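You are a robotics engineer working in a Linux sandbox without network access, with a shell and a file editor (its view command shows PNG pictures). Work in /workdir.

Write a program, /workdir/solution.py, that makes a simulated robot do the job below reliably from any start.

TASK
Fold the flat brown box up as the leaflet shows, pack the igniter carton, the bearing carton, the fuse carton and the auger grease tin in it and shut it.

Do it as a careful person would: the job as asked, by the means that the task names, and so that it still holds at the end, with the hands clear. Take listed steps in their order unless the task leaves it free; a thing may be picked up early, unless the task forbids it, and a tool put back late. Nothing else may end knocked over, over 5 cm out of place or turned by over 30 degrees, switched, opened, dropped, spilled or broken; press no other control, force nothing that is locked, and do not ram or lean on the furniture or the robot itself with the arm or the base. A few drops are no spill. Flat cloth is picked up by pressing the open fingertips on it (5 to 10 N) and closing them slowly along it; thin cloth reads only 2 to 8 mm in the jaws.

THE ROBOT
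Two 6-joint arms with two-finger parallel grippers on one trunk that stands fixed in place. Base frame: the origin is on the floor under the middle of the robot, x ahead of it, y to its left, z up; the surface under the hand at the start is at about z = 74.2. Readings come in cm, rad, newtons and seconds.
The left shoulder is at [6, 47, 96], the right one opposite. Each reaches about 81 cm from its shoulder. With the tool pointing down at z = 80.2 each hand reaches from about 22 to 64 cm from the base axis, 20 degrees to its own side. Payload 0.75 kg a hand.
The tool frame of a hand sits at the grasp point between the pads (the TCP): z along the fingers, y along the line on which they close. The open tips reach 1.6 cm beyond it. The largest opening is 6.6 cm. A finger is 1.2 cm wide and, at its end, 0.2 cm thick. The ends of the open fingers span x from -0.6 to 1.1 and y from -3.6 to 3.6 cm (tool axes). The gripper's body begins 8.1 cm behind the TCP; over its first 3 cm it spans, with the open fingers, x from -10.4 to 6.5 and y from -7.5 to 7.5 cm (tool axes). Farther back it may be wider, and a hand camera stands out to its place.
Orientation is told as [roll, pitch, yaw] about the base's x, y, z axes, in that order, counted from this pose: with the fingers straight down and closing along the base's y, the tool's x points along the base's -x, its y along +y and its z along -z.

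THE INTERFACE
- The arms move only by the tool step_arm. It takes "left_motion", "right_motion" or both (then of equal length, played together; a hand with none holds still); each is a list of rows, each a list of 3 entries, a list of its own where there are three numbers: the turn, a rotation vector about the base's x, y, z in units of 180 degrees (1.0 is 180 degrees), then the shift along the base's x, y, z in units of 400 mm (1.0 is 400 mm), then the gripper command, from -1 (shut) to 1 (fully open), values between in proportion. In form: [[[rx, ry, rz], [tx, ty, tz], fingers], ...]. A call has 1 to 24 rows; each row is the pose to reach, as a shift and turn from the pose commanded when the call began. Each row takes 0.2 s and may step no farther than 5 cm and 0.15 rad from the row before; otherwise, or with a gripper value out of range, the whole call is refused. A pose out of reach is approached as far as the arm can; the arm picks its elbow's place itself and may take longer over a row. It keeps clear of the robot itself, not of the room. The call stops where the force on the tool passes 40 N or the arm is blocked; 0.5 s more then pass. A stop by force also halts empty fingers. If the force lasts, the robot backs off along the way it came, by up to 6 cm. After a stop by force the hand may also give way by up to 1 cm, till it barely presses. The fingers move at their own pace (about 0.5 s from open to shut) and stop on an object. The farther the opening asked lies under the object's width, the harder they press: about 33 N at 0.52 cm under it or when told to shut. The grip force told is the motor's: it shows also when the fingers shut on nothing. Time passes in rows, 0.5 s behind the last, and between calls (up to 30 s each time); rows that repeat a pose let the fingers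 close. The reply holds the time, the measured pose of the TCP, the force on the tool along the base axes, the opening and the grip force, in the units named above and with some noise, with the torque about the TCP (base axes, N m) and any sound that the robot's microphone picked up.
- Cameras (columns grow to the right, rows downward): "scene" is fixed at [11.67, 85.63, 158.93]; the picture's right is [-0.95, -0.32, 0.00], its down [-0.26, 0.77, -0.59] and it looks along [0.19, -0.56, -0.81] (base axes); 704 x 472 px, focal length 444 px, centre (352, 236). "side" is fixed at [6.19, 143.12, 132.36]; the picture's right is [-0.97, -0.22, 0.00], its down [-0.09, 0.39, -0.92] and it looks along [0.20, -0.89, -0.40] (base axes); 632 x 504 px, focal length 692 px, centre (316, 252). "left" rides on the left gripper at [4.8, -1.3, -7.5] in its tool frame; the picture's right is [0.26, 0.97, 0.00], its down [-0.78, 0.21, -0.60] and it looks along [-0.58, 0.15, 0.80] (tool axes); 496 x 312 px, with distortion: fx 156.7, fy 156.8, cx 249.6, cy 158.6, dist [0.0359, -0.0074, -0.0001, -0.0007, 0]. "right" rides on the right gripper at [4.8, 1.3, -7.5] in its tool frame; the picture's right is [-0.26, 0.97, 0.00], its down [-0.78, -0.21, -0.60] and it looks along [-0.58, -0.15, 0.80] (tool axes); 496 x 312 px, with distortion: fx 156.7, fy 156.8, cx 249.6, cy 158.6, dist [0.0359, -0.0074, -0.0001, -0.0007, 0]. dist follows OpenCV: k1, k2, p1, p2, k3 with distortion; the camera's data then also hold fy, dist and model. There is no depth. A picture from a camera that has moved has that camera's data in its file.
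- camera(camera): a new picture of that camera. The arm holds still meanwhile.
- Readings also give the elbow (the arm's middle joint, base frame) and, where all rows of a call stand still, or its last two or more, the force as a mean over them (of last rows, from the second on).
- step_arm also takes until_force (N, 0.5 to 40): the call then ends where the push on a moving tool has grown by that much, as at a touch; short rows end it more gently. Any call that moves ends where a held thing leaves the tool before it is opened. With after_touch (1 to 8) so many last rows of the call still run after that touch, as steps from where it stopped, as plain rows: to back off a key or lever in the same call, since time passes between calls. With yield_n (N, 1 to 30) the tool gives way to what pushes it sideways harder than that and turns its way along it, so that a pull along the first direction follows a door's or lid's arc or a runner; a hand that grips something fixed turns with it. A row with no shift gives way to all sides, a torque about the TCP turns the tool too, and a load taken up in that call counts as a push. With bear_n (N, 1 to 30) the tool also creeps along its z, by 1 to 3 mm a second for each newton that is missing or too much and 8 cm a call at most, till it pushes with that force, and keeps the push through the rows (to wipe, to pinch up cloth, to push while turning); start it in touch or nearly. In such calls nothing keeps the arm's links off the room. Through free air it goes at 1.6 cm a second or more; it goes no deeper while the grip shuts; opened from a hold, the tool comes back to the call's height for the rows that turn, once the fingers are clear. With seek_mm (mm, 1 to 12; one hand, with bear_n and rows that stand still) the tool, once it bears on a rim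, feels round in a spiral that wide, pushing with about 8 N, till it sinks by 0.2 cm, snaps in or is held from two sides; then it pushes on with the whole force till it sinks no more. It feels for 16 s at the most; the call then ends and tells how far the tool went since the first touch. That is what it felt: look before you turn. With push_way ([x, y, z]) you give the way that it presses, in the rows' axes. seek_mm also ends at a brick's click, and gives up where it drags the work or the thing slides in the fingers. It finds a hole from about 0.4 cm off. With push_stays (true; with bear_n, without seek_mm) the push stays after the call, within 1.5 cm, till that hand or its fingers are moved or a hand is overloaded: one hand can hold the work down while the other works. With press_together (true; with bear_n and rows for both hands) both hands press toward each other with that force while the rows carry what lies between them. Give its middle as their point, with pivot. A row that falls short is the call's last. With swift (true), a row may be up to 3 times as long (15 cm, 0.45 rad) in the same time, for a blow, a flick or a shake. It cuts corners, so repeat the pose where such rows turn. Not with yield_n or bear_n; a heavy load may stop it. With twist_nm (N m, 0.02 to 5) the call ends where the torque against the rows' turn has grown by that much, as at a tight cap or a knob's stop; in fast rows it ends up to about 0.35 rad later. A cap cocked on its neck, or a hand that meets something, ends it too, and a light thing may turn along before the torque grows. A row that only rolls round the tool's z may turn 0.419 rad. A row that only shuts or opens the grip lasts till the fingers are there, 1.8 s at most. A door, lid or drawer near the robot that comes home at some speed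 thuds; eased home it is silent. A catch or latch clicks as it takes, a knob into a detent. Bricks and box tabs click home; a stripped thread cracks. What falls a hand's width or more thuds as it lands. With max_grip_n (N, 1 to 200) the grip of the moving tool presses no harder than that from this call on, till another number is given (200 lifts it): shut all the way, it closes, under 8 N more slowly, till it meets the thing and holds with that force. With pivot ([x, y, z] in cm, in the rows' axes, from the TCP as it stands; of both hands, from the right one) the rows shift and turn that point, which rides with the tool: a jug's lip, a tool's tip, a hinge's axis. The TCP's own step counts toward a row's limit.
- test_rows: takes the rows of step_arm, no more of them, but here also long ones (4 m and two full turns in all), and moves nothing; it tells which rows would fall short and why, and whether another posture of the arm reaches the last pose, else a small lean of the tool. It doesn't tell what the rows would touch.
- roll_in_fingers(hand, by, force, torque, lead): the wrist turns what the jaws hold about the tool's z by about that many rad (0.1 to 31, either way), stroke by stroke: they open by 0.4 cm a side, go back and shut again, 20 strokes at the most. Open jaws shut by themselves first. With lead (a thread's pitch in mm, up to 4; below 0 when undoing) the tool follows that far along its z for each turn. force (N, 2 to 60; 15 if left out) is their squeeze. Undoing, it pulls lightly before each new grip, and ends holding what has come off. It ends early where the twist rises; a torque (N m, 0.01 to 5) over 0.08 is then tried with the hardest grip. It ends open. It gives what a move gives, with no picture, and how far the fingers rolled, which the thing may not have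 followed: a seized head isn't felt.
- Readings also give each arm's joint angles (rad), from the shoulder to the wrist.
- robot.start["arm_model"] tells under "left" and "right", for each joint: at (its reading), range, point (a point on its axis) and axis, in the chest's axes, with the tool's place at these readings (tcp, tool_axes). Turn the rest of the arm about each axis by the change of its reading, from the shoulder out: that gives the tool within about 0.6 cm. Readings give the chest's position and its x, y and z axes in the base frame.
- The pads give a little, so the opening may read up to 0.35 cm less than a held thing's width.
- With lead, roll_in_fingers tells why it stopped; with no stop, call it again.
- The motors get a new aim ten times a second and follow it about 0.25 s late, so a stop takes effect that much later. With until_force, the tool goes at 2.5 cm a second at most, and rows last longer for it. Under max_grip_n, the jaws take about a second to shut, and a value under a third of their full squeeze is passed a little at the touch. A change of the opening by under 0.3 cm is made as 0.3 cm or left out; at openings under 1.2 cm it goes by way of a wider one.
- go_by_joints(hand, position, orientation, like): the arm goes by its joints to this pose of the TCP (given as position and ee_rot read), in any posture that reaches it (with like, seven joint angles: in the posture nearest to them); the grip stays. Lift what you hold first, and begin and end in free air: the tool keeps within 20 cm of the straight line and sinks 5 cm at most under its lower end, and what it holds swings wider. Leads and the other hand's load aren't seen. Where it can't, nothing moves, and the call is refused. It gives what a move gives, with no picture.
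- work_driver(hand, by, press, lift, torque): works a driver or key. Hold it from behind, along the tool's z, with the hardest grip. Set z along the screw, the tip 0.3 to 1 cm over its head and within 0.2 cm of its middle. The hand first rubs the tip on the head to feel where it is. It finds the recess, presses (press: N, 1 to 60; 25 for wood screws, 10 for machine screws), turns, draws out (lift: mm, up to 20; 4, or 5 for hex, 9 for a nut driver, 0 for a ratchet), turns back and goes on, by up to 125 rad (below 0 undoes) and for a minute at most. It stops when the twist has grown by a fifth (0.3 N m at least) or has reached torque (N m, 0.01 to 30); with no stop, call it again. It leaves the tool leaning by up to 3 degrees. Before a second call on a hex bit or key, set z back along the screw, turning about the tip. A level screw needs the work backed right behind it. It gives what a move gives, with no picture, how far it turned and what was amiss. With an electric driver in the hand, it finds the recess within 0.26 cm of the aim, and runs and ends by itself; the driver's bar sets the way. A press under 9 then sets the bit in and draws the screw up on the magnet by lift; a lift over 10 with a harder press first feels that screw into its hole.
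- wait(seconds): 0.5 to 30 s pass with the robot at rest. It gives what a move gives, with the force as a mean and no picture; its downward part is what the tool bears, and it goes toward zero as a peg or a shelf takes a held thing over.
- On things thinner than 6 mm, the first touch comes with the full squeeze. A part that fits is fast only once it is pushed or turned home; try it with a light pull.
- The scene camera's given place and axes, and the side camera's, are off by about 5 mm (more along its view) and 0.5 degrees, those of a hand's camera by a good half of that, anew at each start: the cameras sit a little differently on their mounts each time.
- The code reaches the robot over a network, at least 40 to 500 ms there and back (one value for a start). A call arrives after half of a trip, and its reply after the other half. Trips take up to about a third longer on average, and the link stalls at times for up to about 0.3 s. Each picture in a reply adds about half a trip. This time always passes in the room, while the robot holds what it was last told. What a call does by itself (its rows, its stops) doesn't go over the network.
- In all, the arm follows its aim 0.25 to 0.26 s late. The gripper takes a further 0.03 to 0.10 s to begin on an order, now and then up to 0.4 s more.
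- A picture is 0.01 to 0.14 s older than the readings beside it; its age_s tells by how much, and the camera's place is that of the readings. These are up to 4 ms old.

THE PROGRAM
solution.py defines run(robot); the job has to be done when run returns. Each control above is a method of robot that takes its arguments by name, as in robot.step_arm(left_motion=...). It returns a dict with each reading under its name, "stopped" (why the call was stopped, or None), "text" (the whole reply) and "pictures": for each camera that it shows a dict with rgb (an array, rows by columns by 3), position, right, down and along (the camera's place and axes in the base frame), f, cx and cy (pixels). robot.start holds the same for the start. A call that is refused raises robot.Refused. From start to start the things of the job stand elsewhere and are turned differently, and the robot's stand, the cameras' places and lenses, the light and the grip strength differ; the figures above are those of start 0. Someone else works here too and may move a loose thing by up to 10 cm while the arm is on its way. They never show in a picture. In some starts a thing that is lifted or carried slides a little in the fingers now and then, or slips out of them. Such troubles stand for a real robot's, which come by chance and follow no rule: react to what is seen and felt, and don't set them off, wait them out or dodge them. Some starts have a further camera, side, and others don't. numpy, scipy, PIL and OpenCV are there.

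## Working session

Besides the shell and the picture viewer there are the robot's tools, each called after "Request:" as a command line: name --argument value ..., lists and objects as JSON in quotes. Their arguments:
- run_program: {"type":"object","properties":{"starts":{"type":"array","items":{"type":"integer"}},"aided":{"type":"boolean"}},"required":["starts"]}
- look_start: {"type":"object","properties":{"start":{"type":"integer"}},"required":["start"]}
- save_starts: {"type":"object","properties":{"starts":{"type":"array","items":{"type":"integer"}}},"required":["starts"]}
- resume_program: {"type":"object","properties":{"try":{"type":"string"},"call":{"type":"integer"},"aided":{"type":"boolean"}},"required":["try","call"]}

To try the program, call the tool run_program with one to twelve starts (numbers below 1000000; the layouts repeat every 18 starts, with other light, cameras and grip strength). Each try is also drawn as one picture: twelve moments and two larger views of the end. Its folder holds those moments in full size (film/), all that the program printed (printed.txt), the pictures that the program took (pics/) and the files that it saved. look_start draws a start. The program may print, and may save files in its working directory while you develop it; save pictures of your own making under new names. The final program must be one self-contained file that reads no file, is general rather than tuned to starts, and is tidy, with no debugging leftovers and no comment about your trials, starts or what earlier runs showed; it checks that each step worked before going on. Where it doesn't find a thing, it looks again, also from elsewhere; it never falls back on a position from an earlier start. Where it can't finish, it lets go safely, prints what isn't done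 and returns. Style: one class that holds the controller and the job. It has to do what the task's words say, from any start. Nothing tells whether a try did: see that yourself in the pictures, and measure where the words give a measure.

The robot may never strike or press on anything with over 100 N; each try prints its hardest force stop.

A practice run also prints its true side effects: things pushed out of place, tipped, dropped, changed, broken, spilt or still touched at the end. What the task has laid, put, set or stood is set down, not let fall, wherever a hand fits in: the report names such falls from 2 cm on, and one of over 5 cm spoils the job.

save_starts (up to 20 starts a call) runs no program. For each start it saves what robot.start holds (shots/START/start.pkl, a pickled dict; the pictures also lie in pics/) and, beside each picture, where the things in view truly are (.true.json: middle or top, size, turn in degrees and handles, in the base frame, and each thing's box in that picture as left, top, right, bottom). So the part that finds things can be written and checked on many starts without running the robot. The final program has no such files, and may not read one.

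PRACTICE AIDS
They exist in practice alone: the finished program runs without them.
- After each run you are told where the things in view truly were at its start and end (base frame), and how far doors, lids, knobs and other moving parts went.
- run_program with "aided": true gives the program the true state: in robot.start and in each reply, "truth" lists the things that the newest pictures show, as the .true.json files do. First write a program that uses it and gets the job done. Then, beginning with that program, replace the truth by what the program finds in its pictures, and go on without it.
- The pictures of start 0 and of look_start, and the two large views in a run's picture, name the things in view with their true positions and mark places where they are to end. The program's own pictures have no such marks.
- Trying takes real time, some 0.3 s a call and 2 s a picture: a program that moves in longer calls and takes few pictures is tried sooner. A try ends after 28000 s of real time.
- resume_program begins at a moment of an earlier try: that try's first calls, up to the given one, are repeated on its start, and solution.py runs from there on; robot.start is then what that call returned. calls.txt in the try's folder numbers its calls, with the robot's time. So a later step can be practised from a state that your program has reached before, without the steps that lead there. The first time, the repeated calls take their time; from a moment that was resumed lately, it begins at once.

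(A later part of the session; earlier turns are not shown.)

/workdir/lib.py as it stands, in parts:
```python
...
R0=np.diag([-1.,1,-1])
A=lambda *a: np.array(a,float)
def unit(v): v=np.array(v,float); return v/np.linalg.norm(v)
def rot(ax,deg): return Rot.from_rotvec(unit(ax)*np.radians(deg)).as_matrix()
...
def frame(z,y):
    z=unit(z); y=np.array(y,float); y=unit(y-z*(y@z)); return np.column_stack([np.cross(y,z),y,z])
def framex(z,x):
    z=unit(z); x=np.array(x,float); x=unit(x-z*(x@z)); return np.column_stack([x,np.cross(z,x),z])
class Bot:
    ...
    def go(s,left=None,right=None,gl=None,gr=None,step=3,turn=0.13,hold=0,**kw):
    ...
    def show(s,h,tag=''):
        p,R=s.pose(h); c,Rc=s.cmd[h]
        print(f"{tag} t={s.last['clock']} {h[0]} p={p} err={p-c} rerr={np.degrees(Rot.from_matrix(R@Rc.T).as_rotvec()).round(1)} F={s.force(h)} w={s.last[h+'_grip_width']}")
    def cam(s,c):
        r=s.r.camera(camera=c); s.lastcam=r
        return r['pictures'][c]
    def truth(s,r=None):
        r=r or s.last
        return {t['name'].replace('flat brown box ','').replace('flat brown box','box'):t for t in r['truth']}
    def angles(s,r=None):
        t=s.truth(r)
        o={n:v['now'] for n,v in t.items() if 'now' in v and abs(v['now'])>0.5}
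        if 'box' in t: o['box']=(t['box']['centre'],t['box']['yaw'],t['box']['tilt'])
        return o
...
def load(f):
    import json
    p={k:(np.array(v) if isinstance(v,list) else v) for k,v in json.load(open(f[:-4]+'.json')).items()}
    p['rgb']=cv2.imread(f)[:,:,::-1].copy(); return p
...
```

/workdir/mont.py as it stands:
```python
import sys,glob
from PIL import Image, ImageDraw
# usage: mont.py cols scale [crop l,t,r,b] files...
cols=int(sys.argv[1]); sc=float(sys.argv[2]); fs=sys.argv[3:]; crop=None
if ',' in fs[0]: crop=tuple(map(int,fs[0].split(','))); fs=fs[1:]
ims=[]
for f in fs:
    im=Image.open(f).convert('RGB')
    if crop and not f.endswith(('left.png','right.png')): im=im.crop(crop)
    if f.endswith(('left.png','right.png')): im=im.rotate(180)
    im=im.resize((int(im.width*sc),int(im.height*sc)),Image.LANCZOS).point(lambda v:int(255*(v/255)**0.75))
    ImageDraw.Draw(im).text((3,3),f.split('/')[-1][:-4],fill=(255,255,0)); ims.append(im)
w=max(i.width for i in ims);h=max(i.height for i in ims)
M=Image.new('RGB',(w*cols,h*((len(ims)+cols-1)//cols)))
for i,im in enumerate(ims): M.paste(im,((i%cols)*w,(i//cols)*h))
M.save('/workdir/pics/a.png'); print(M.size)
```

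View /workdir/pics/a.png

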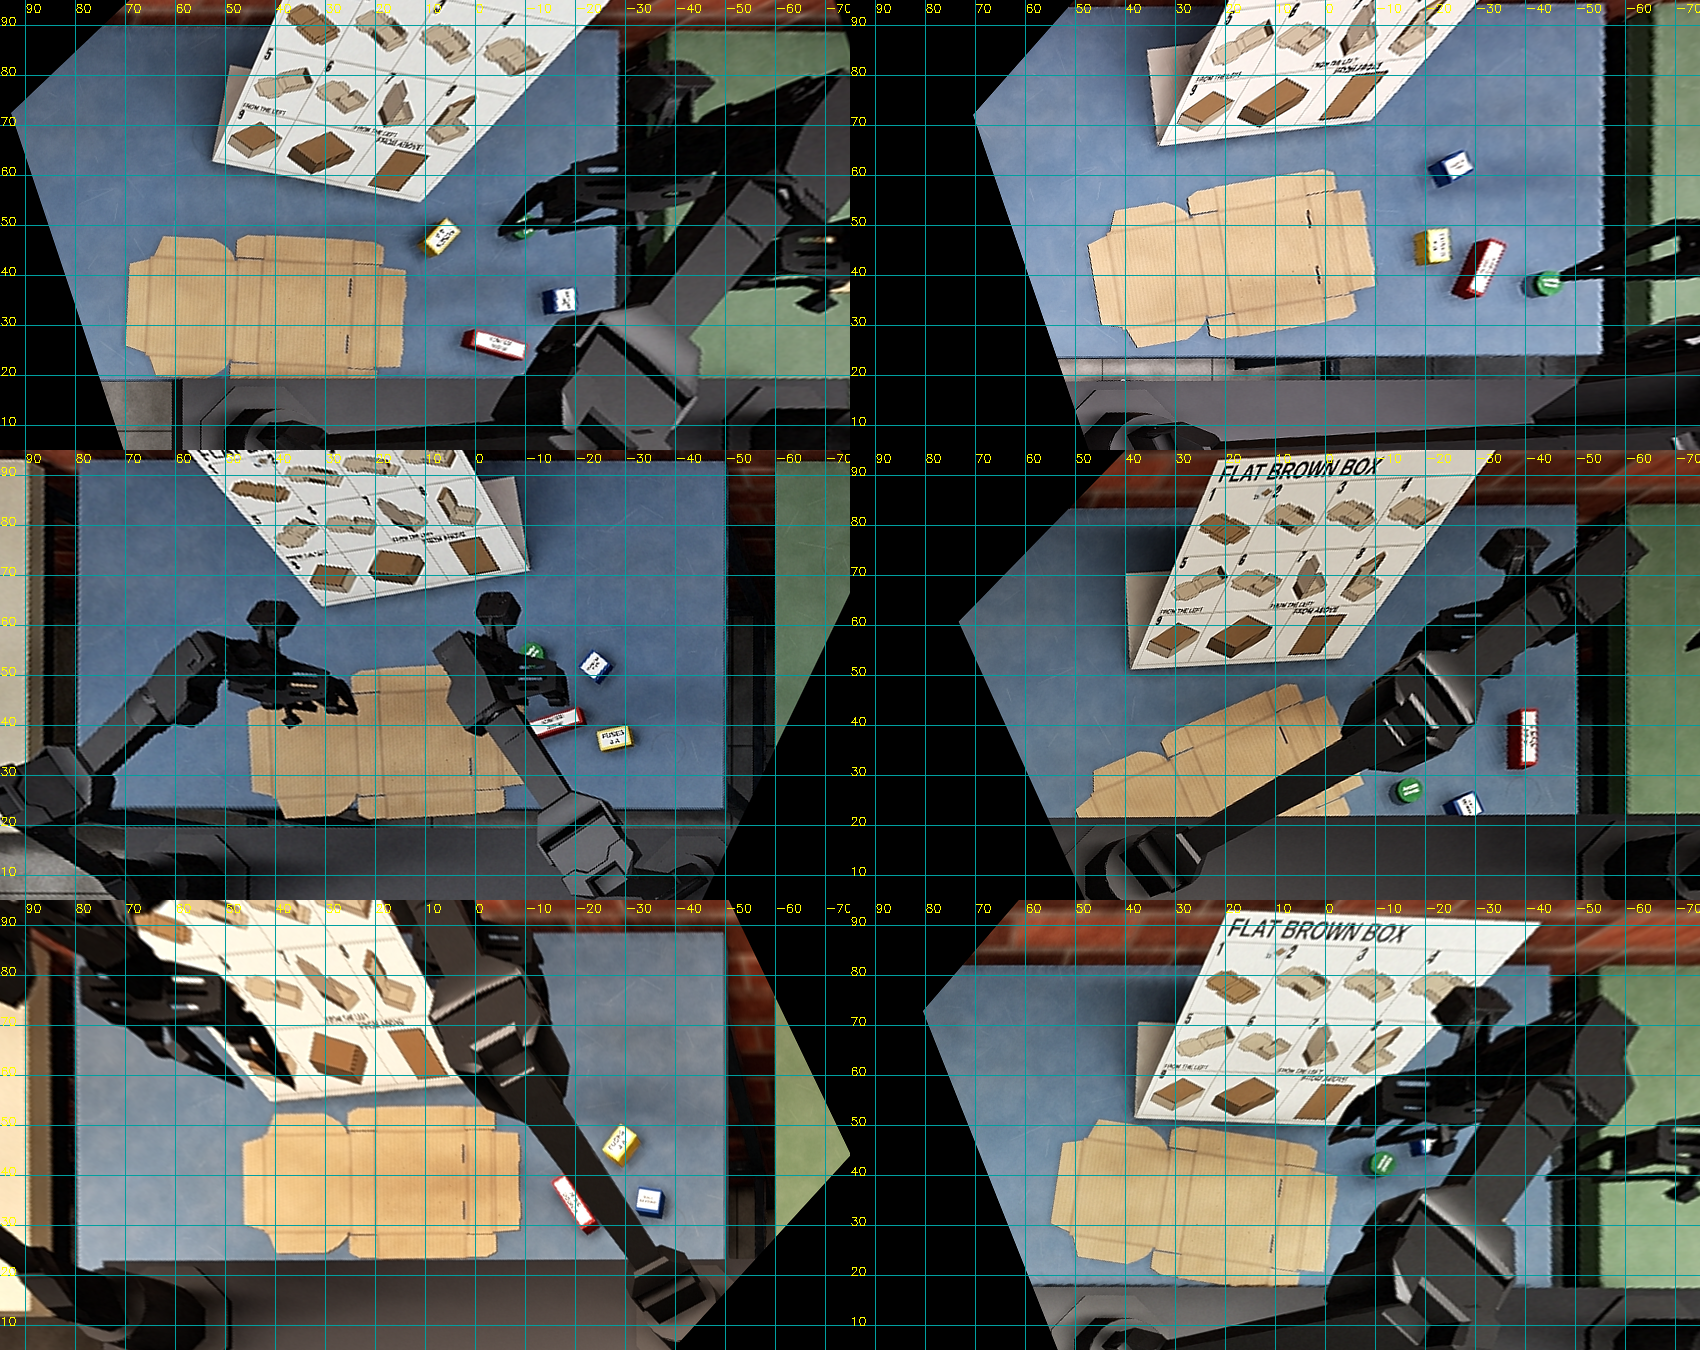

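```bash
cd /workdir; cat >> lib.py <<'E'
def ik(h,p,R):
    """returns reach (cm, max 60.6), joint angles approx, elbow"""
    S=A(6,47 if h=='left' else -47,96); W=np.array(p)-19.97*R[:,2]; d=W-S
    az=np.arctan2(d[1],d[0]); r=np.hypot(d[0],d[1]); D=np.linalg.norm(d)
    c=np.clip((30.6**2+D*D-30.02**2)/(2*30.6*D),-1,1); e=np.arctan2(d[2],r)+np.arccos(c)
    rad=A(np.cos(az),np.sin(az),0); El=S+30.6*(np.cos(e)*rad+np.sin(e)*Z)
    f=unit(W-El); n=np.cross(Z,rad); up=np.cross(f,n); z=R[:,2]
    j5=np.arccos(np.clip(f@z,-1,1)); j4=np.arctan2(z@n,-z@up)
    ax=unit(np.cross(f,z)); j6=np.arctan2(np.cross(ax,R[:,1])@z,ax@R[:,1])
    return dict(D=round(D,1),j4=round(np.degrees(j4)),j5=round(np.degrees(j5)),j6=round(np.degrees(j6)),W=W.round(1),El=El.round(1))
def tool(yaw,tx=0,ty=0):
    """tool turned by yaw, then leaned so that it points tx deg toward +x and ty toward +y"""
    z=unit([np.tan(np.radians(tx)),np.tan(np.radians(ty)),-1]); y=rot(Z,yaw)@Y
    return framex(z,rot(Z,yaw)@-X) if abs(y[1])>0.7 else frame(z,y)
def tip(p,R,y=0): return (np.array(p,float)-R@A(0,y,1.6),R)
E
cat > solution.py <<'E'
import sys; sys.path.insert(0,'/workdir')
from lib import *
def run(robot):
    b=Bot(robot)
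    t=b.truth()['box']; c=np.array(t['centre']); c[2]=74.2; B=rot(Z,3.3)
    W=lambda u,v,z: c+B@A(u,v,z)
    Rr=B@tool(0,0,30); Rl=B@tool(-90,-20,-35)
    b.go(right=tip(W(2,-5,4),Rr),left=tip(W(17,4,4),Rl),gl=-1,gr=-1,hold=2); b.show('right'); b.show('left')
    for z in(1,0.5,0,-0.5,-1,-1.5):
        b.go(right=tip(W(2,-5,z),Rr),left=tip(W(17,4,max(z,-0.5)),Rl),hold=2); b.show('right',z); b.show('left',z)
    b.cam('left'); b.cam('scene')
    for u in(16,15.5,15,14.5,14):
        b.go(left=tip(W(u,4,-0.5),Rl),hold=2,step=0.5); b.show('left',u); print(b.angles())
    b.cam('left')
    for a in(0,10,20,30,45,60):
        b.go(left=tip(W(10.15+4*np.cos(np.radians(a)),4,4*np.sin(np.radians(a))),Rl),hold=2,step=0.5); b.show('left',a); print(b.angles())
        if a in(20,60): b.cam('left'); print(b.angles(b.lastcam))
E
```

```text
(no output)
```

Request:
run_program --starts '[4]' --aided true

```text
start 4: the program ran to its end; ended at 33 s after 23 calls; force stops 0; side effects: spares box is still touched; picture: runs/004_start4/film.png
truly, at the start (base frame, cm): flat brown box middle [36.3, 9.4, 74.3], turned 3.0 degrees; igniter carton middle [39.6, -16.9, 75.3], turned -72.0 degrees; flat brown box inside top [36.3, 9.5, 74.5], turned 3.0 degrees; bearing carton middle [51.0, -24.7, 75.2], turned 140.0 degrees; fuse carton middle [36.7, -28.7, 75.2], turned -78.0 degrees; auger grease tin middle [53.1, -12.3, 75.3], turned -42.0 degrees; flat brown box front wall middle [37.0, -2.2, 74.3], turned to -0.0 degrees (shut 90.0, open 0.0); flat brown box left side middle [23.7, 8.6, 74.3], turned to 0.0 degrees (shut 90.0, open 0.0); flat brown box wall top middle [37.2, -5.0, 74.3], turned to -0.0 degrees (shut 90.0, open 0.0); flat brown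 box left front ear middle [24.5, -3.1, 74.3], turned to -0.0 degrees (shut 90.0, open 0.0); flat brown box back wall middle [35.7, 21.0, 74.3], turned to -0.0 degrees (shut 90.0, open 0.0); flat brown box right side middle [48.9, 10.1, 74.3], turned to 0.0 degrees (shut 90.0, open 0.0); flat brown box inner wall middle [37.4, -7.8, 74.3], turned to 0.0 degrees (shut 90.0, open 0.0); flat brown box right front ear middle [49.6, -1.6, 74.3], turned to -0.0 degrees (shut 90.0, open 0.0); flat brown box left back ear middle [23.1, 20.2, 74.3], turned to 0.0 degrees (shut 90.0, open 0.0); flat brown box right back ear middle [48.2, 21.7, 74.3], turned to 0.0 degrees (shut 90.0, open 0.0)
truly, at the end (base frame, cm): flat brown box middle [36.2, 10.7, 74.3], turned 8.0 degrees; igniter carton middle [39.6, -16.9, 75.3], turned -72.0 degrees; flat brown box inside top [36.2, 10.9, 74.5], turned 8.0 degrees; bearing carton middle [51.0, -24.7, 75.2], turned 140.0 degrees; fuse carton middle [36.7, -28.7, 75.2], turned -78.0 degrees; auger grease tin middle [53.1, -12.3, 75.3], turned -42.0 degrees; flat brown box right side middle [48.7, 12.4, 74.3], turned to -0.0 degrees (shut 90.0, open 0.0); flat brown box front wall middle [37.8, -0.8, 74.4], turned to 0.0 degrees (shut 90.0, open 0.0); flat brown box wall top middle [38.2, -3.6, 74.4], turned to -0.0 degrees (shut 90.0, open 0.0); flat brown box right back ear middle [47.2, 23.9, 74.4], turned to 0.0 degrees (shut 90.0, open 0.0); flat brown box inner wall middle [38.6, -6.3, 74.4], turned to -0.0 degrees (shut 90.0, open 0.0); flat brown box right front ear middle [50.3, 0.8, 74.4], turned to 0.0 degrees (shut 90.0, open 0.0); flat brown box left front ear middle [25.3, -2.6, 74.4], turned to 0.0 degrees (shut 90.0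, open 0.0); flat brown box left side middle [23.7, 9.0, 74.4], turned to 0.0 degrees (shut 90.0, open 0.0); flat brown box back wall middle [34.7, 22.2, 74.3], turned to 0.0 degrees (shut 90.0, open 0.0); flat brown box right lid wing middle [44.6, 35.1, 74.4], turned to 0.0 degrees (shut 90.0, open 0.0)
truly, parts that move: flat brown box front wall turns from 90 (shut) to 0 (open) degrees: -0 at the start, -0 to -0 on the way, 0 at the end; flat brown box left side turns from 90 (shut) to 0 (open) degrees: 0 at the start, 0 to 0 on the way, 0 at the end; flat brown box wall top turns from 90 (shut) to 0 (open) degrees: -0 at the start, -0 to -0 on the way, -0 at the end; flat brown box left front ear turns from 90 (shut) to 0 (open) degrees: -0 at the start, -0 to -0 on the way, 0 at the end; flat brown box back wall turns from 90 (shut) to 0 (open) degrees: -0 at the start, -0 to -0 on the way, 0 at the end; flat brown box right side turns from 90 (shut) to 0 (open) degrees: 0 at the start, 0 to 0 on the way, -0 at the end; flat brown box inner wall turns from 90 (shut) to 0 (open) degrees: 0 at the start, 0 to 0 on the way, -0 at the end; flat brown box right front ear turns from 90 (shut) to 0 (open) degrees: -0 at the start, -0 to -0 on the way, 0 at the end
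1 -0.3] F=[-6.6  3.1  1.8] w=0.0
0 t=8.5 r p=[38.41  3.77 76.68] err=[-0.22  0.05  1.09] rerr=[ 0.6 -0.4 -0.6] F=[-4.3 -7.1 10.9] w=0.0
0 t=8.5 l p=[52.84 15.62 75.75] err=[-0.61  0.34  0.29] rerr=[ 0.1  2.1 -0.4] F=[-7.1  3.2  2.2] w=0.0
-0.5 t=9.9 r p=[38.55  3.91 76.64] err=[-0.08  0.19  1.55] rerr=[ 1.  -0.6 -0.6] F=[-6.1 -8.8 14.9] w=0.0
-0.5 t=9.9 l p=[52.93 15.56 75.52] err=[-0.52  0.28  0.56] rerr=[-0.1  1.9 -0.4] F=[-6.2  3.3  4.7] w=0.0
-1 t=11.4 r p=[38.67  4.06 76.64] err=[0.04 0.34 2.05] rerr=[ 1.4 -1.  -0.7] F=[-5.8 -9.2 19.3] w=0.0
-1 t=11.4 l p=[52.96 15.55 75.52] err=[-0.49  0.27  0.56] rerr=[-0.2  1.9 -0.3] F=[-5.4  3.   4. ] w=0.0
-1.5 t=12.8 r p=[38.78  4.23 76.65] err=[0.15 0.51 2.56] rerr=[ 2.  -1.1 -0.8] F=[-6.7 -9.9 20.4] w=0.0
-1.5 t=12.8 l p=[52.97 15.54 75.51] err=[-0.48  0.26  0.55] rerr=[-0.2  1.9 -0.3] F=[-5.9  3.1  5.4] w=0.0
16 t=15.5 l p=[52.93 15.55 75.51] err=[0.48 0.33 0.55] rerr=[-1.1  1.2  0.4] F=[11.8 -2.7  5.9] w=0.0
{'box': ([36.9, 10.4, 74.3], 4.0, 0)}
15.5 t=17.0 l p=[52.61 15.64 75.53] err=[0.66 0.45 0.57] rerr=[-1.2  1.   0.8] F=[13.5 -1.7  6. ] w=0.0
{'box': ([36.9, 10.4, 74.3], 4.0, 0)}
15 t=18.4 l p=[52.3  15.74 75.51] err=[0.85 0.58 0.55] rerr=[-1.2  0.9  0.9] F=[13.3 -1.8  5.4] w=0.0
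{'box': ([36.9, 10.4, 74.3], 4.0, 0)}
14.5 t=19.9 l p=[51.75 15.8  75.55] err=[0.8  0.67 0.59] rerr=[-1.1  1.   1. ] F=[13.  -1.5  5.6] w=0.0
{'box': ([36.9, 10.4, 74.3], 4.0, 0)}
14 t=21.3 l p=[51.33 15.8  75.56] err=[0.88 0.7  0.6 ] rerr=[-1.1  0.9  1.1] F=[13.4 -2.4  5.8] w=0.0
{'box': ([36.7, 10.5, 74.3], 5.0, 0)}
0 t=23.5 l p=[51.27 15.88 75.55] err=[0.67 0.77 0.09] rerr=[-0.9  0.9  1.2] F=[12.4 -2.8  1.5] w=0.0
{'box': ([36.6, 10.6, 74.3], 5.0, 0)}
10 t=25.1 l p=[50.99 16.05 75.55] err=[ 0.45  0.94 -0.6 ] rerr=[-0.4  1.4  0.9] F=[14.8 -1.2 -0.8] w=0.0
{'box': ([36.4, 10.6, 74.3], 7.0, 0)}
20 t=26.8 l p=[50.18 15.93 75.84] err=[-0.18  0.83 -0.98] rerr=[0.  2.3 0.3] F=[ 7.7 -1.   0.2] w=0.0
{'box': ([36.2, 10.7, 74.3], 8.0, 0)}
{'box': ([36.2, 10.7, 74.3], 8.0, 0)}
30 t=29.0 l p=[49.4  15.67 75.89] err=[-0.67  0.59 -1.57] rerr=[ 0.3  3.2 -0.1] F=[ 6.7 -3.  -3.3] w=0.0
{'box': ([36.2, 10.7, 74.3], 8.0, 0)}
45 t=30.8 l p=[48.8  15.59 76.78] err=[-0.63  0.55 -1.5 ] rerr=[ 0.4  3.4 -0.4] F=[ 7.  -2.7 -2.9] w=0.0
{'box': ([36.2, 10.7, 74.3], 8.0, 0)}
60 t=32.7 l p=[48.   15.67 77.43] err=[-0.61  0.67 -1.49] rerr=[ 0.7  3.4 -0.3] F=[ 6.3 -2.1 -2.5] w=0.0
{'box': ([36.2, 10.7, 74.3], 8.0, 0)}
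{'box': ([36.2, 10.7, 74.3], 8.0, 0)}
```

```bash
cd /workdir; head -8 runs/004_start4/printed.txt; python3 mont.py 2 1.3 $(ls runs/004_start4/pics/0[1-9]*.png runs/004_start4/pics/00[1-9]*.png| sort | tail -5)
```

```text
 t=4.1 r p=[38.16  3.29 79.2 ] err=[-0.47 -0.43 -0.39] rerr=[-0.7  0.1 -0.5] F=[-3.6 -4.9  1.1] w=0.0
 t=4.1 l p=[52.9  15.57 79.72] err=[-0.55  0.29  0.26] rerr=[-0.1  1.8 -0.3] F=[-8.   2.3  0.9] w=0.0
1 t=5.6 r p=[38.19  3.45 76.71] err=[-0.44 -0.27  0.12] rerr=[-0.2 -0.1 -0.6] F=[-3.6 -5.   5.9] w=0.0
1 t=5.6 l p=[52.74 15.62 76.81] err=[-0.71  0.34  0.35] rerr=[-0.   2.  -0.4] F=[-8.   2.6  1.6] w=0.0
0.5 t=7.0 r p=[38.26  3.58 76.71] err=[-0.37 -0.14  0.62] rerr=[ 0.1 -0.2 -0.6] F=[-4.7 -7.6  9.6] w=0.0
0.5 t=7.0 l p=[52.79 15.61 76.26] err=[-0.66  0.33  0.3 ] rerr=[ 0.1  2.1 -0.3] F=[-6.6  3.1  1.8] w=0.0
0 t=8.5 r p=[38.41  3.77 76.68] err=[-0.22  0.05  1.09] rerr=[ 0.6 -0.4 -0.6] F=[-4.3 -7.1 10.9] w=0.0
0 t=8.5 l p=[52.84 15.62 75.75] err=[-0.61  0.34  0.29] rerr=[ 0.1  2.1 -0.4] F=[-7.1  3.2  2.2] w=0.0
(1830, 1839)ls: cannot access 'runs/004_start4/pics/00[1-9]*.png': No such file or directory
```

View /workdir/pics/a.png

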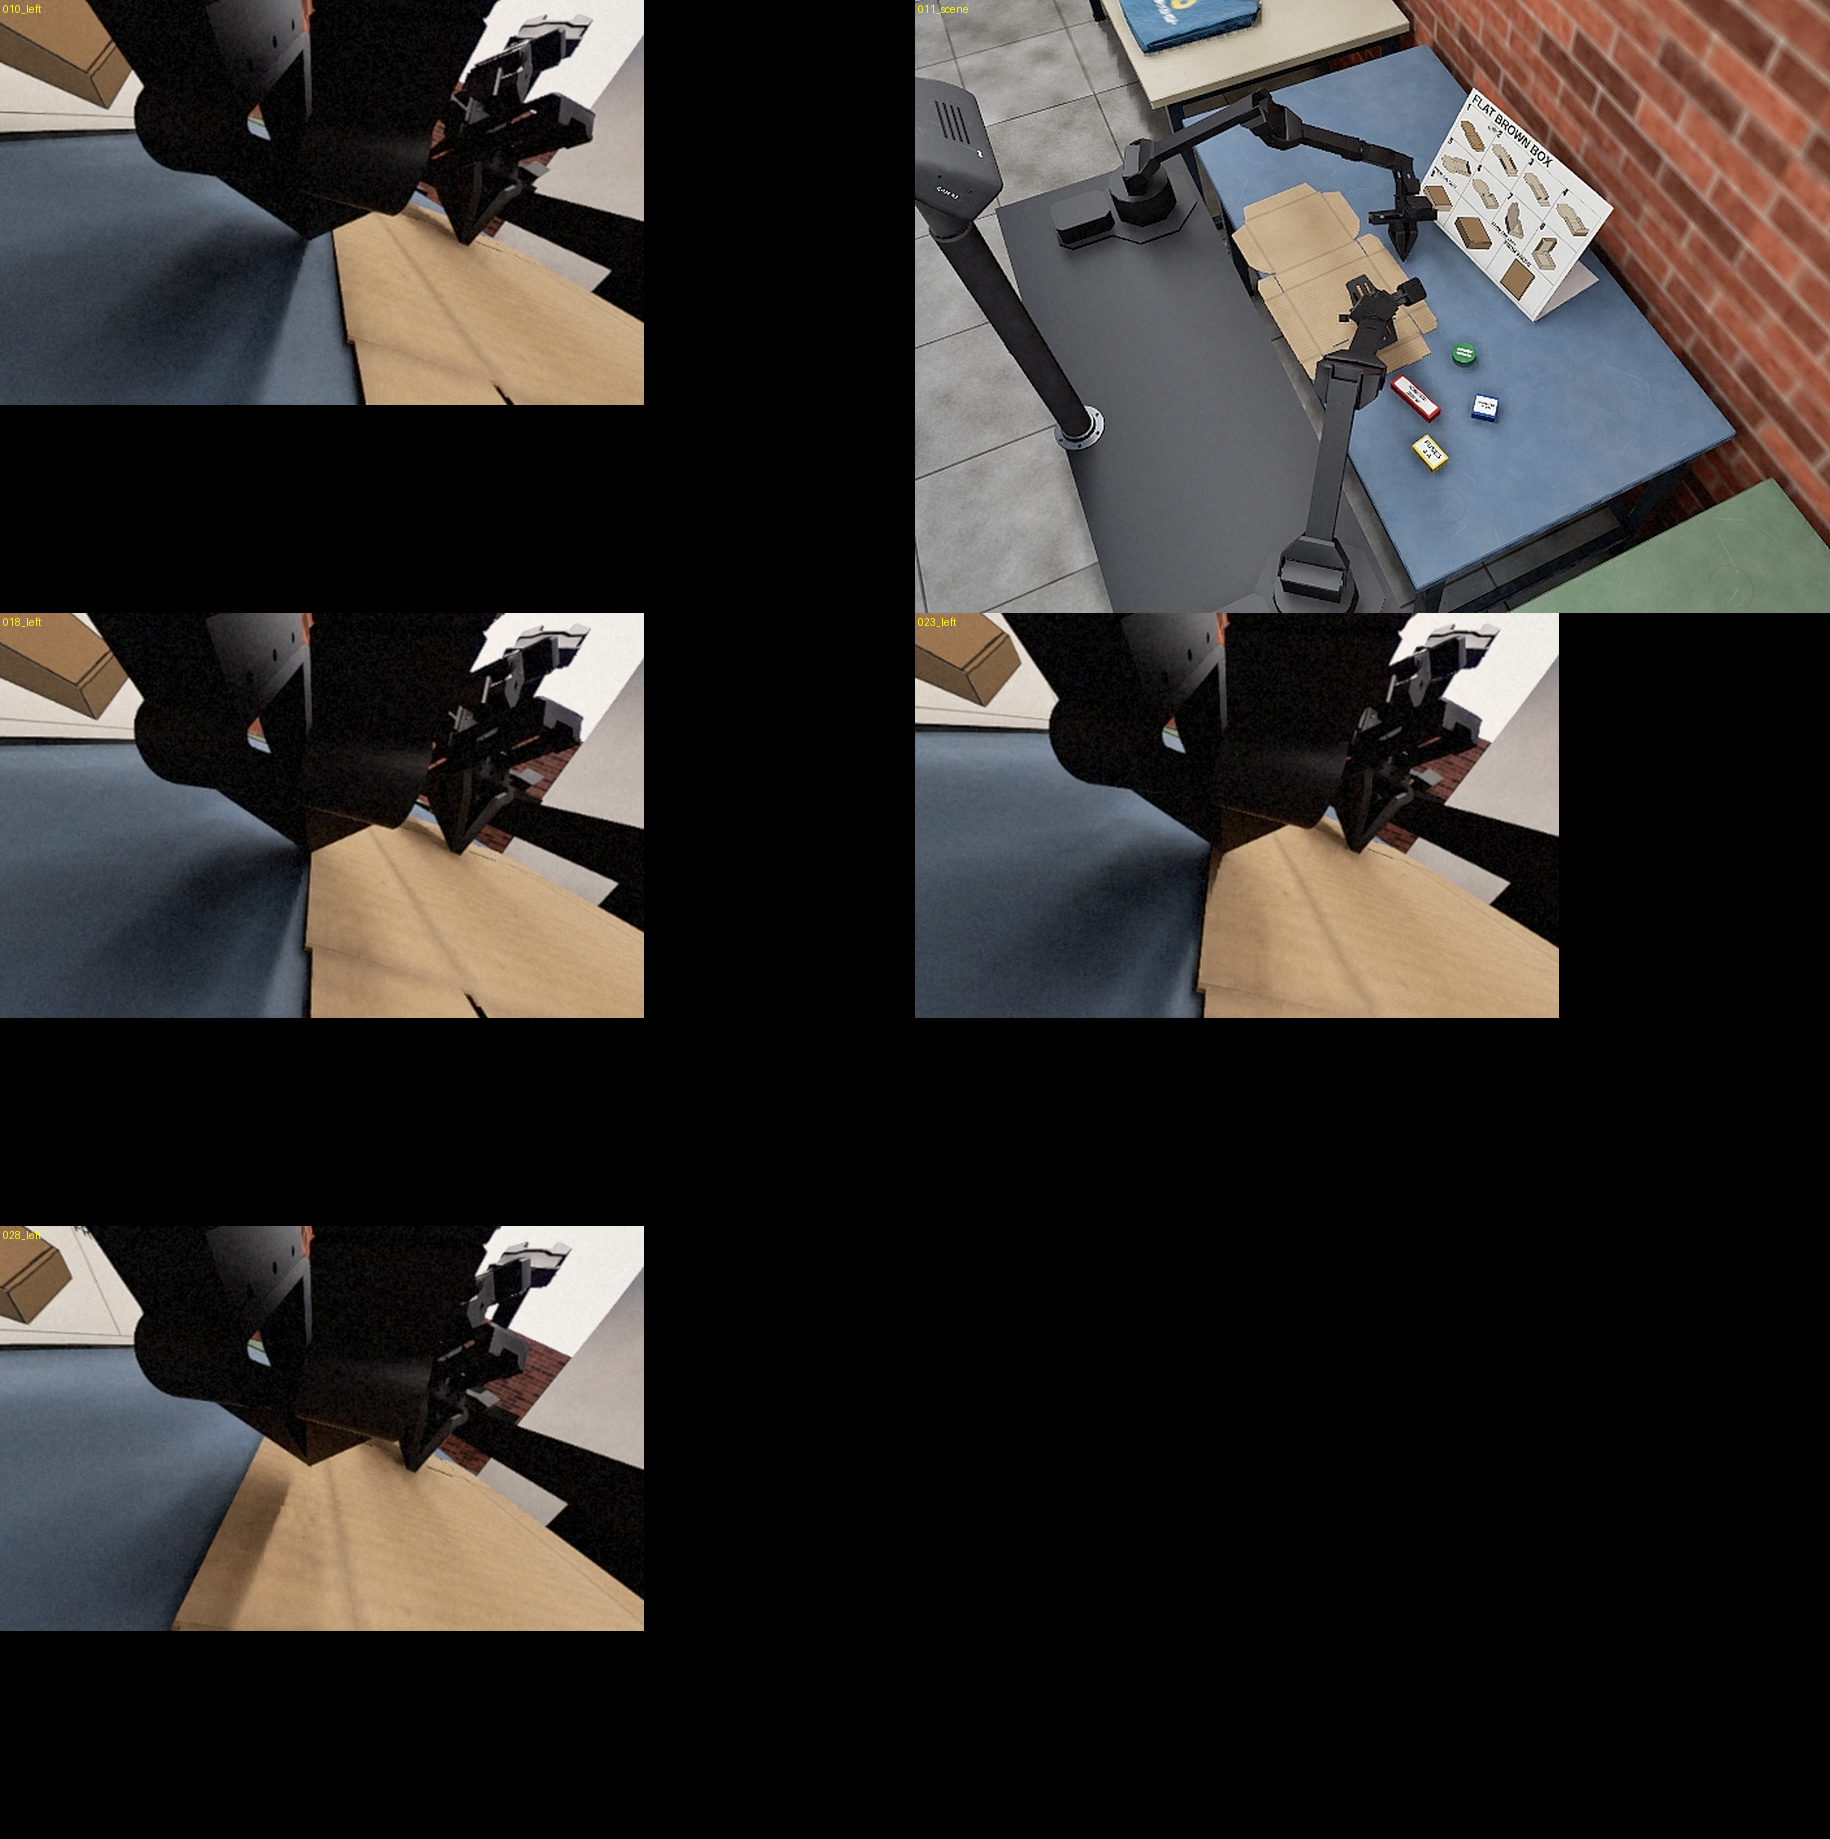

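```bash
cd /workdir; cat >> lib.py <<'E'
class Kin:
    def __init__(s,m,chest=(0,0,96)):
        k=[0,1,3,4,5,6]; s.k=k
        s.at=np.array(m['at'])[k]; s.pt=np.array(m['point'])[k]+chest; s.ax=np.array([unit(m['axis'][i]) for i in k])
        s.tcp=np.array(m['tcp'])+chest; s.R=Rot.from_matrix(np.array(m['tool_axes']).T).as_matrix(); s.range=np.array(m['range'])[k]
    def fk(s,q,jac=False):
        R=np.eye(3); t=np.zeros(3); ax=[];pt=[]
        for a,p,d in zip(s.ax,s.pt,np.array(q)-s.at):
            ax.append(R@a); pt.append(R@p+t)
            Q=cv2.Rodrigues(a*d)[0]; t=t+R@(p-Q@p); R=R@Q
        P=R@s.tcp+t
        if jac: return P,R@s.R,np.vstack([np.cross(ax,P-np.array(pt)).T,np.array(ax).T])
        return P,R@s.R
    def ik(s,p,R,q):
        q=np.array(q,float)
        for _ in range(60):
            P,Q,J=s.fk(q,True); e=np.r_[p-P,20*cv2.Rodrigues(R@Q.T)[0].ravel()]; J=J*np.array([1,1,1,20,20,20])[:,None]
            if np.abs(e).max()<1e-3: break
            d=np.linalg.solve(J.T@J+0.05*np.eye(6),J.T@e); q+=d*min(1,0.3/np.abs(d).max())
        return q
E
cat > solution.py <<'E'
import sys; sys.path.insert(0,'/workdir')
from lib import *
def run(robot):
    b=Bot(robot); rng=np.random.default_rng(0); data=[]
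    t=b.truth()['box']; c=np.array(t['centre'])
    K={h:Kin(robot.start['arm_model'][h]) for h in('left','right')}
    b.go(right=(A(34,-30,100),R0))
    for h,sg in(('left',-1),('right',1)):
        if h=='right': b.go(left=(A(34,40,100),R0))
        for i in range(12):
            while True:
                yaw=rng.uniform(-100,100); R=tool(0,rng.uniform(-15,25),sg*rng.uniform(0,40))@rot(Z,-yaw)
                p=A(rng.uniform(28,46),rng.uniform(-5,12),rng.uniform(83,90)); k=ik(h,p,R)
                if k['D']<58 and k['j5']>25 and abs(k['j6'])<160 and abs(k['j4'])<80: break
            b.go(**{h:(p,R)},hold=2); data.append((h,b.cmd[h],b.log[-1],b.cam(h)))
            for j in range(6):
                d=rng.normal(size=3)*rng.choice([0.3,1]); Q=Rot.from_rotvec(rng.normal(size=3)*rng.choice([0,0.03])).as_matrix()
                b.go(**{h:(p+d,Q@R)},hold=2,step=0.7); data.append((h,b.cmd[h],b.log[-1],b.cam(h) if j%3==2 else None))
    pickle.dump((robot.start,data),open('data.pkl','wb'))
E
```

```text
(no output)
```

Request:
run_program --starts '[4]' --aided true

```text
start 4: the program ran to its end; ended at 386 s after 243 calls; force stops 0; side effects: none; picture: runs/005_start4/film.png
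truly, at the start (base frame, cm): flat brown box middle [36.3, 9.4, 74.3], turned 3.0 degrees; igniter carton middle [39.6, -16.9, 75.3], turned -72.0 degrees; flat brown box inside top [36.3, 9.5, 74.5], turned 3.0 degrees; bearing carton middle [51.0, -24.7, 75.2], turned 140.0 degrees; fuse carton middle [36.7, -28.7, 75.2], turned -78.0 degrees; auger grease tin middle [53.1, -12.3, 75.3], turned -42.0 degrees; flat brown box front wall middle [37.0, -2.2, 74.3], turned to -0.0 degrees (shut 90.0, open 0.0); flat brown box left side middle [23.7, 8.6, 74.3], turned to 0.0 degrees (shut 90.0, open 0.0); flat brown box wall top middle [37.2, -5.0, 74.3], turned to -0.0 degrees (shut 90.0, open 0.0); flat brown box left front ear middle [24.5, -3.1, 74.3], turned to -0.0 degrees (shut 90.0, open 0.0); flat brown box back wall middle [35.7, 21.0, 74.3], turned to -0.0 degrees (shut 90.0, open 0.0); flat brown box right side middle [48.9, 10.1, 74.3], turned to 0.0 degrees (shut 90.0, open 0.0); flat brown box inner wall middle [37.4, -7.8, 74.3], turned to 0.0 degrees (shut 90.0, open 0.0); flat brown box right front ear middle [49.6, -1.6, 74.3], turned to -0.0 degrees (shut 90.0, open 0.0); flat brown box left back ear middle [23.1, 20.2, 74.3], turned to 0.0 degrees (shut 90.0, open 0.0); flat brown box right back ear middle [48.2, 21.7, 74.3], turned to 0.0 degrees (shut 90.0, open 0.0)
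truly, at the end (base frame, cm): flat brown box middle [36.3, 9.4, 74.3], turned 3.0 degrees; igniter carton middle [39.6, -16.9, 75.3], turned -72.0 degrees; flat brown box inside top [36.3, 9.5, 74.5], turned 3.0 degrees; bearing carton middle [51.0, -24.7, 75.2], turned 140.0 degrees; fuse carton middle [36.7, -28.7, 75.2], turned -78.0 degrees; auger grease tin middle [53.1, -12.3, 75.3], turned -42.0 degrees; flat brown box front wall middle [37.0, -2.2, 74.3], turned to -0.0 degrees (shut 90.0, open 0.0); flat brown box right front ear middle [49.6, -1.6, 74.3], turned to -0.0 degrees (shut 90.0, open 0.0); flat brown box right side middle [48.9, 10.1, 74.3], turned to 0.0 degrees (shut 90.0, open 0.0); flat brown box wall top middle [37.2, -5.0, 74.3], turned to -0.0 degrees (shut 90.0, open 0.0); flat brown box inner wall middle [37.4, -7.8, 74.3], turned to 0.0 degrees (shut 90.0, open 0.0); flat brown box back wall middle [35.7, 21.0, 74.3], turned to -0.0 degrees (shut 90.0, open 0.0); flat brown box left front ear middle [24.5, -3.1, 74.3], turned to -0.0 degrees (shut 90.0, open 0.0); flat brown box left side middle [23.7, 8.6, 74.3], turned to 0.0 degrees (shut 90.0, open 0.0); flat brown box right back ear middle [48.2, 21.7, 74.3], turned to 0.0 degrees (shut 90.0, open 0.0); flat brown box lid flap middle [34.4, 42.7, 74.3], turned to 0.0 degrees (shut 90.0, open 0.0)
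truly, parts that move: flat brown box front wall turns from 90 (shut) to 0 (open) degrees: -0 at the start, -0 to -0 on the way, -0 at the end; flat brown box left side turns from 90 (shut) to 0 (open) degrees: 0 at the start, 0 to 0 on the way, 0 at the end; flat brown box wall top turns from 90 (shut) to 0 (open) degrees: -0 at the start, -0 to -0 on the way, -0 at the end; flat brown box left front ear turns from 90 (shut) to 0 (open) degrees: -0 at the start, -0 to -0 on the way, -0 at the end; flat brown box back wall turns from 90 (shut) to 0 (open) degrees: -0 at the start, -0 to -0 on the way, -0 at the end; flat brown box right side turns from 90 (shut) to 0 (open) degrees: 0 at the start, 0 to 0 on the way, 0 at the end; flat brown box inner wall turns from 90 (shut) to 0 (open) degrees: 0 at the start, 0 to 0 on the way, 0 at the end; flat brown box right front ear turns from 90 (shut) to 0 (open) degrees: -0 at the start, -0 to -0 on the way, -0 at the end
```

```bash
cd /workdir; cat > sysid.py <<'E'
from lib import *
import matplotlib
E
python3 sysid.py 2>&1 | tail -1
cat > plot.py <<'E'
import numpy as np, cv2
def scatter(panels,cols,f='/workdir/pics/a.png',w=300,h=220):
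    rows=(len(panels)+cols-1)//cols; M=np.full((rows*h,cols*w,3),255,'u1')
    for i,(title,series) in enumerate(panels):
        im=M[(i//cols)*h:(i//cols+1)*h,(i%cols)*w:(i%cols+1)*w]
        xs=np.concatenate([s[0] for s in series]); ys=np.concatenate([s[1] for s in series])
        x0,x1,y0,y1=xs.min(),xs.max()+1e-9,ys.min(),ys.max()+1e-9
        T=lambda x,y:(int(35+(x-x0)/(x1-x0)*(w-45)),int(h-18-(y-y0)/(y1-y0)*(h-38)))
        if y0<0<y1: cv2.line(im,T(x0,0),T(x1,0),(200,200,200))
        if x0<0<x1: cv2.line(im,T(0,y0),T(0,y1),(200,200,200))
        for s,c in zip(series,[(200,0,0),(0,0,220),(0,150,0),(0,150,200),(150,0,150),(0,0,0)]):
            for x,y in zip(*s[:2]): cv2.circle(im,T(x,y),2,c,-1)
        for t,p in((title,(40,12)),(f'{y1:.3g}',(0,24)),(f'{y0:.3g}',(0,h-18)),(f'{x0:.3g}',(30,h-4)),(f'{x1:.3g}',(w-45,h-4))): cv2.putText(im,t,p,0,0.38,(0,0,0),1,cv2.LINE_AA)
    cv2.imwrite(f,M)
E
cat > sysid.py <<'E'
from lib import *; from plot import scatter
st,data=pickle.load(open('runs/005_start4/data.pkl','rb'))
pan=[];pan2=[]
S={}
for h in('left','right'):
    K=Kin(st['arm_model'][h]); D=[d for d in data if d[0]==h]
    q=np.array([np.array(d[2][h+'_joint angles'])[K.k] for d in D])
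    fe=np.array([K.fk(a)[0]-d[2][h+'_position'] for a,d in zip(q,D)]); print('fk err',fe.mean(0),fe.std(0))
    qc=np.array([K.ik(*d[1],a) for a,d in zip(q,D)])
    tau=np.array([(K.fk(a,True)[2].T*[.01,.01,.01,1,1,1])@np.r_[d[2][h+'_ft_force'],d[2][h+'_torque']] for a,d in zip(q,D)])
    S[h]=(q,qc,tau)
for j in range(6):
    pan.append((f'j{j+1} err vs dq(deg)',[(np.clip(np.degrees(np.diff(q[:,j])),-3,3),np.degrees(qc-q)[1:,j]) for q,qc,tau in S.values()]))
    pan2.append((f'j{j+1} tau vs err',[(np.degrees(qc-q)[:,j],tau[:,j]) for q,qc,tau in S.values()]))
scatter(pan+pan2,3,w=400)
E
python3 sysid.py
```

```text
ModuleNotFoundError: No module named 'matplotlib'
fk err [ 0.   -0.    0.01] [0.03 0.03 0.04]
fk err [ 0.   -0.01 -0.  ] [0.03 0.03 0.04]
```

View /workdir/pics/a.png

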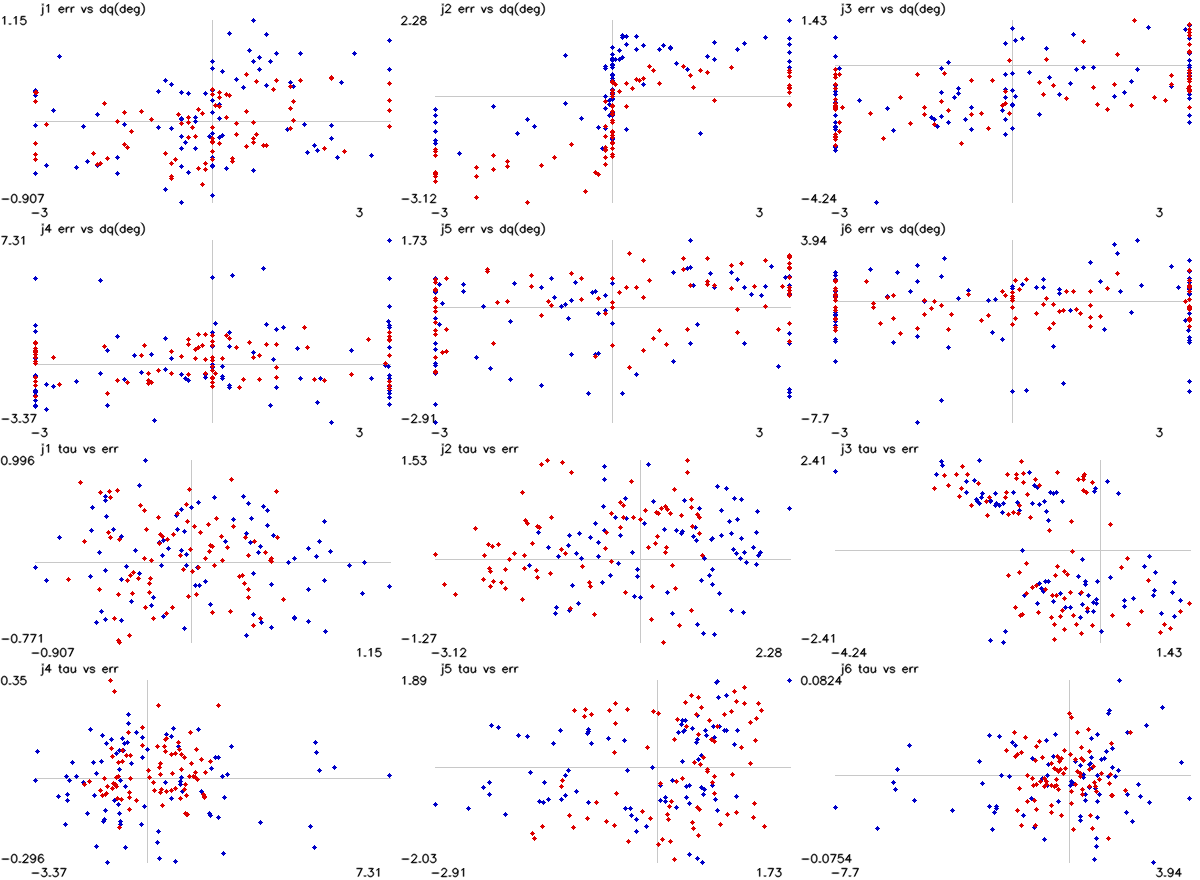

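```bash
cd /workdir; cat > sysid.py <<'E'
from lib import *; from plot import scatter
from scipy.optimize import least_squares
st,data=pickle.load(open('runs/005_start4/data.pkl','rb'))
pan=[];pan2=[]
S={}
for h in('left','right'):
    K=Kin(st['arm_model'][h]); D=[d for d in data if d[0]==h]
    q=np.array([np.array(d[2][h+'_joint angles'])[K.k] for d in D])
    if h=='left':
        for i in range(0,28):
            d=D[i]; p,R=K.fk(q[i]); qc=K.ik(*d[1],q[i])
            print(i,'dq',np.degrees(q[i]-q[i-1]).round(1),'e',np.degrees(qc-q[i]),'dp',p-d[1][0],'F',np.array(d[2][h+'_ft_force']),np.array(d[2][h+'_torque']))
E
python3 sysid.py
```

```text
0 dq [  7.7  -7.1  -5.  -34.7  41.7  15.8] e [-0.22 -0.58 -0.33  0.73 -0.35 -0.53] dp [-0.16  0.36 -0.61] F [ 3.5 -4.5  0.1] [0.08 0.05 0.01]
1 dq [-2.1 -0.1  1.1  0.7 -1.7 -6.4] e [-0.45 -0.33 -0.12  0.74 -0.35 -0.91] dp [-0.24  0.14 -0.33] F [ 2.  -4.5 -0.5] [ 0.09  0.02 -0.01]
2 dq [ 2.   0.  -0.9  0.   1.4  7.9] e [-0.19  0.07 -0.86  1.05 -0.43 -0.74] dp [-0.19  0.64 -0.37] F [-1.5  1.8 -0.6] [ 0.12  0.05 -0.02]
3 dq [-0.3 -0.5  2.1 -1.3 -0.2 -3.1] e [-0.3  -0.64 -0.11  0.56 -0.15 -0.37] dp [-0.16  0.15 -0.53] F [ 3.4 -5.1 -1.8] [-0.03 -0.01 -0.02]
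4 dq [ 1.5 -0.1 -1.2  0.3  0.   3.8] e [-0.03 -0.54 -0.83  1.07 -0.39 -0.47] dp [-0.08  0.75 -0.82] F [-0.2  0.3 -3. ] [-0.07 -0.08  0.04]
5 dq [-1.9  0.2 -1.4  1.4  2.3 -5.6] e [-0.49  1.83 -1.61  0.94  0.35 -0.7 ] dp [-0.37  0.45  0.63] F [-3.   3.   0.3] [-0.01 -0.05  0.01]
6 dq [-1.6 -0.5  0.3 -1.  -0.7  1. ] e [-0.41 -0.63 -0.21  0.58 -0.28 -0.6 ] dp [-0.27  0.17 -0.59] F [ 2.8 -5.3 -0.8] [ 0.05  0.06 -0.03]
7 dq [ -8.9  32.  -43.1  16.1   2.9 -73.8] e [ 0.3   1.32 -2.54 -0.8   0.78  0.35] dp [-0.27  0.42  0.08] F [-6.8  7.1  0.1] [-0.03 -0.08  0.04]
8 dq [ 1.3  0.2 -3.5 -1.5  2.   5.3] e [ 0.44  1.18 -2.63 -0.87  0.9   0.45] dp [-0.16  0.5  -0.12] F [-5.4  6.3 -0.5] [-0.11 -0.02  0.02]
9 dq [-2.7  4.8 -2.3  1.8  1.3 -6.9] e [ 0.13  2.28 -4.24 -0.84  1.73  0.63] dp [-0.47  0.36  0.23] F [-7.   7.1  1. ] [-0.02 -0.09  0.02]
10 dq [ 1.1  0.   0.5 -0.4 -1.2  1.8] e [ 0.46 -1.27 -1.53 -0.92  0.51  0.67] dp [-0.34  0.66 -2.05] F [ 7.  -7.4 -1.2] [ 0.03  0.05 -0.01]
11 dq [ 0.8 -1.6  4.6  0.  -2.5  2.2] e [ 0.59 -1.08 -1.77 -1.07  0.59  1.03] dp [-0.31  0.78 -1.94] F [ 7.1 -8.  -1.4] [ 0.05  0.05 -0.01]
12 dq [-0.3 -3.8  5.8 -0.1 -3.6 -3.5] e [ 0.04 -1.29 -1.55 -0.56  0.41  0.34] dp [-0.68  0.57 -2.11] F [ 6.5 -7.8 -1. ] [ 0.08  0.05 -0.07]
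13 dq [-0.5  1.  -6.1  0.2  4.4  0.4] e [ 0.33  1.44 -2.52 -0.81  0.77  0.9 ] dp [-0.22  0.41  0.22] F [-6.8  7.3  0.3] [-0.08 -0.11  0.01]
14 dq [  2.  -33.7  60.1  19.3 -25.7  35.3] e [-0.04 -0.54 -0.33  1.02  0.25 -1.18] dp [-0.07  0.38 -0.7 ] F [ 3.7 -3.2 -2. ] [ 0.07  0.02 -0.08]
15 dq [ 0.1  0.  -2.6 -1.8  2.5  2.9] e [-0.17 -0.55 -1.09  0.85  0.32 -1.22] dp [-0.43  0.61 -1.08] F [-0.7  1.1 -3.1] [-0.05 -0.04  0.05]
16 dq [ 0.2 -0.8  5.1  3.4 -6.8 -5.3] e [-0.16 -0.2  -0.88  1.    0.75 -1.51] dp [-0.19  0.49 -0.71] F [ 3.1 -2.7 -2.3] [ 0.04  0.04 -0.07]
17 dq [ 0.1 -0.1 -1.3 -0.7  3.4  2. ] e [ 0.04  0.91 -1.68  0.36  0.56 -0.73] dp [-0.35  0.68 -0.17] F [-1.3  2.2 -1.5] [-0.07 -0.1   0.07]
18 dq [-0.5  0.  -1.2 -3.4  2.6  3.9] e [-0.17  0.21 -1.57  0.35  0.54 -0.76] dp [-0.54  0.63 -0.64] F [-1.1  1.2 -1.9] [-0.05 -0.07  0.08]
19 dq [-0.5  0.  -0.1  2.3 -0.8 -3.6] e [-0.23 -0.04 -0.28  0.8   0.1  -1.26] dp [-0.19  0.19 -0.27] F [ 3.2 -3.3 -0.4] [ 0.06  0.08 -0.08]
20 dq [-0.5  0.4 -1.3  1.   1.  -3.4] e [-0.3   1.8  -1.9   0.32  0.9  -0.82] dp [-0.48  0.47  0.42] F [-3.8  3.1  0.6] [-0.01 -0.15  0.02]
21 dq [ -3.7   1.5  -9.2 -23.    4.4 -92.5] e [ 0.36 -1.09  0.87 -1.62 -2.27  0.7 ] dp [-0.42  0.02 -0.44] F [ 1.8 -1.8 -0.8] [0.02 0.04 0.02]
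22 dq [ 1.5 -2.6  1.  -3.8 -1.2  5.8] e [ 0.77 -1.68  0.97 -1.58 -1.99  1.48] dp [-0.06  0.23 -0.89] F [ 4.8 -3.3 -0.4] [ 0.05  0.1  -0.03]
23 dq [-2.6  1.3 -1.2  3.6  3.  -6.9] e [ 0.74  0.82 -0.09 -1.31 -2.17  1.25] dp [-0.34  0.48  0.61] F [-3.8  3.5 -0.2] [-0.03 -0.1   0.03]
24 dq [ 0.7  0.2  5.7  1.1 -6.  -1.2] e [ 1.15 -0.97  1.27 -1.36 -2.91  1.6 ] dp [ 0.1   0.4  -0.18] F [ 3.5 -3.2 -1. ] [ 0.07  0.07 -0.02]
25 dq [ 1.1  0.5 -8.  -3.5  7.9  4.2] e [ 0.77  0.37  0.28 -1.52 -2.08  1.21] dp [-0.22  0.36  0.45] F [-3.5  2.7 -0.4] [-0.03  0.01  0.02]
26 dq [ 0.  -0.1  2.3  1.5 -3.4 -0.7] e [ 0.59 -0.93  1.18 -0.83 -2.47  0.71] dp [-0.06  0.22 -0.21] F [ 3.9 -2.8  0.9] [ 0.06  0.08 -0.01]
27 dq [0.  0.  0.1 0.3 0.2 0. ] e [ 0.67 -1.07  0.79 -1.24 -2.19  0.96] dp [-0.17  0.29 -0.49] F [ 1.2 -0.6 -1.2] [-0.03 -0.09  0.01]
```

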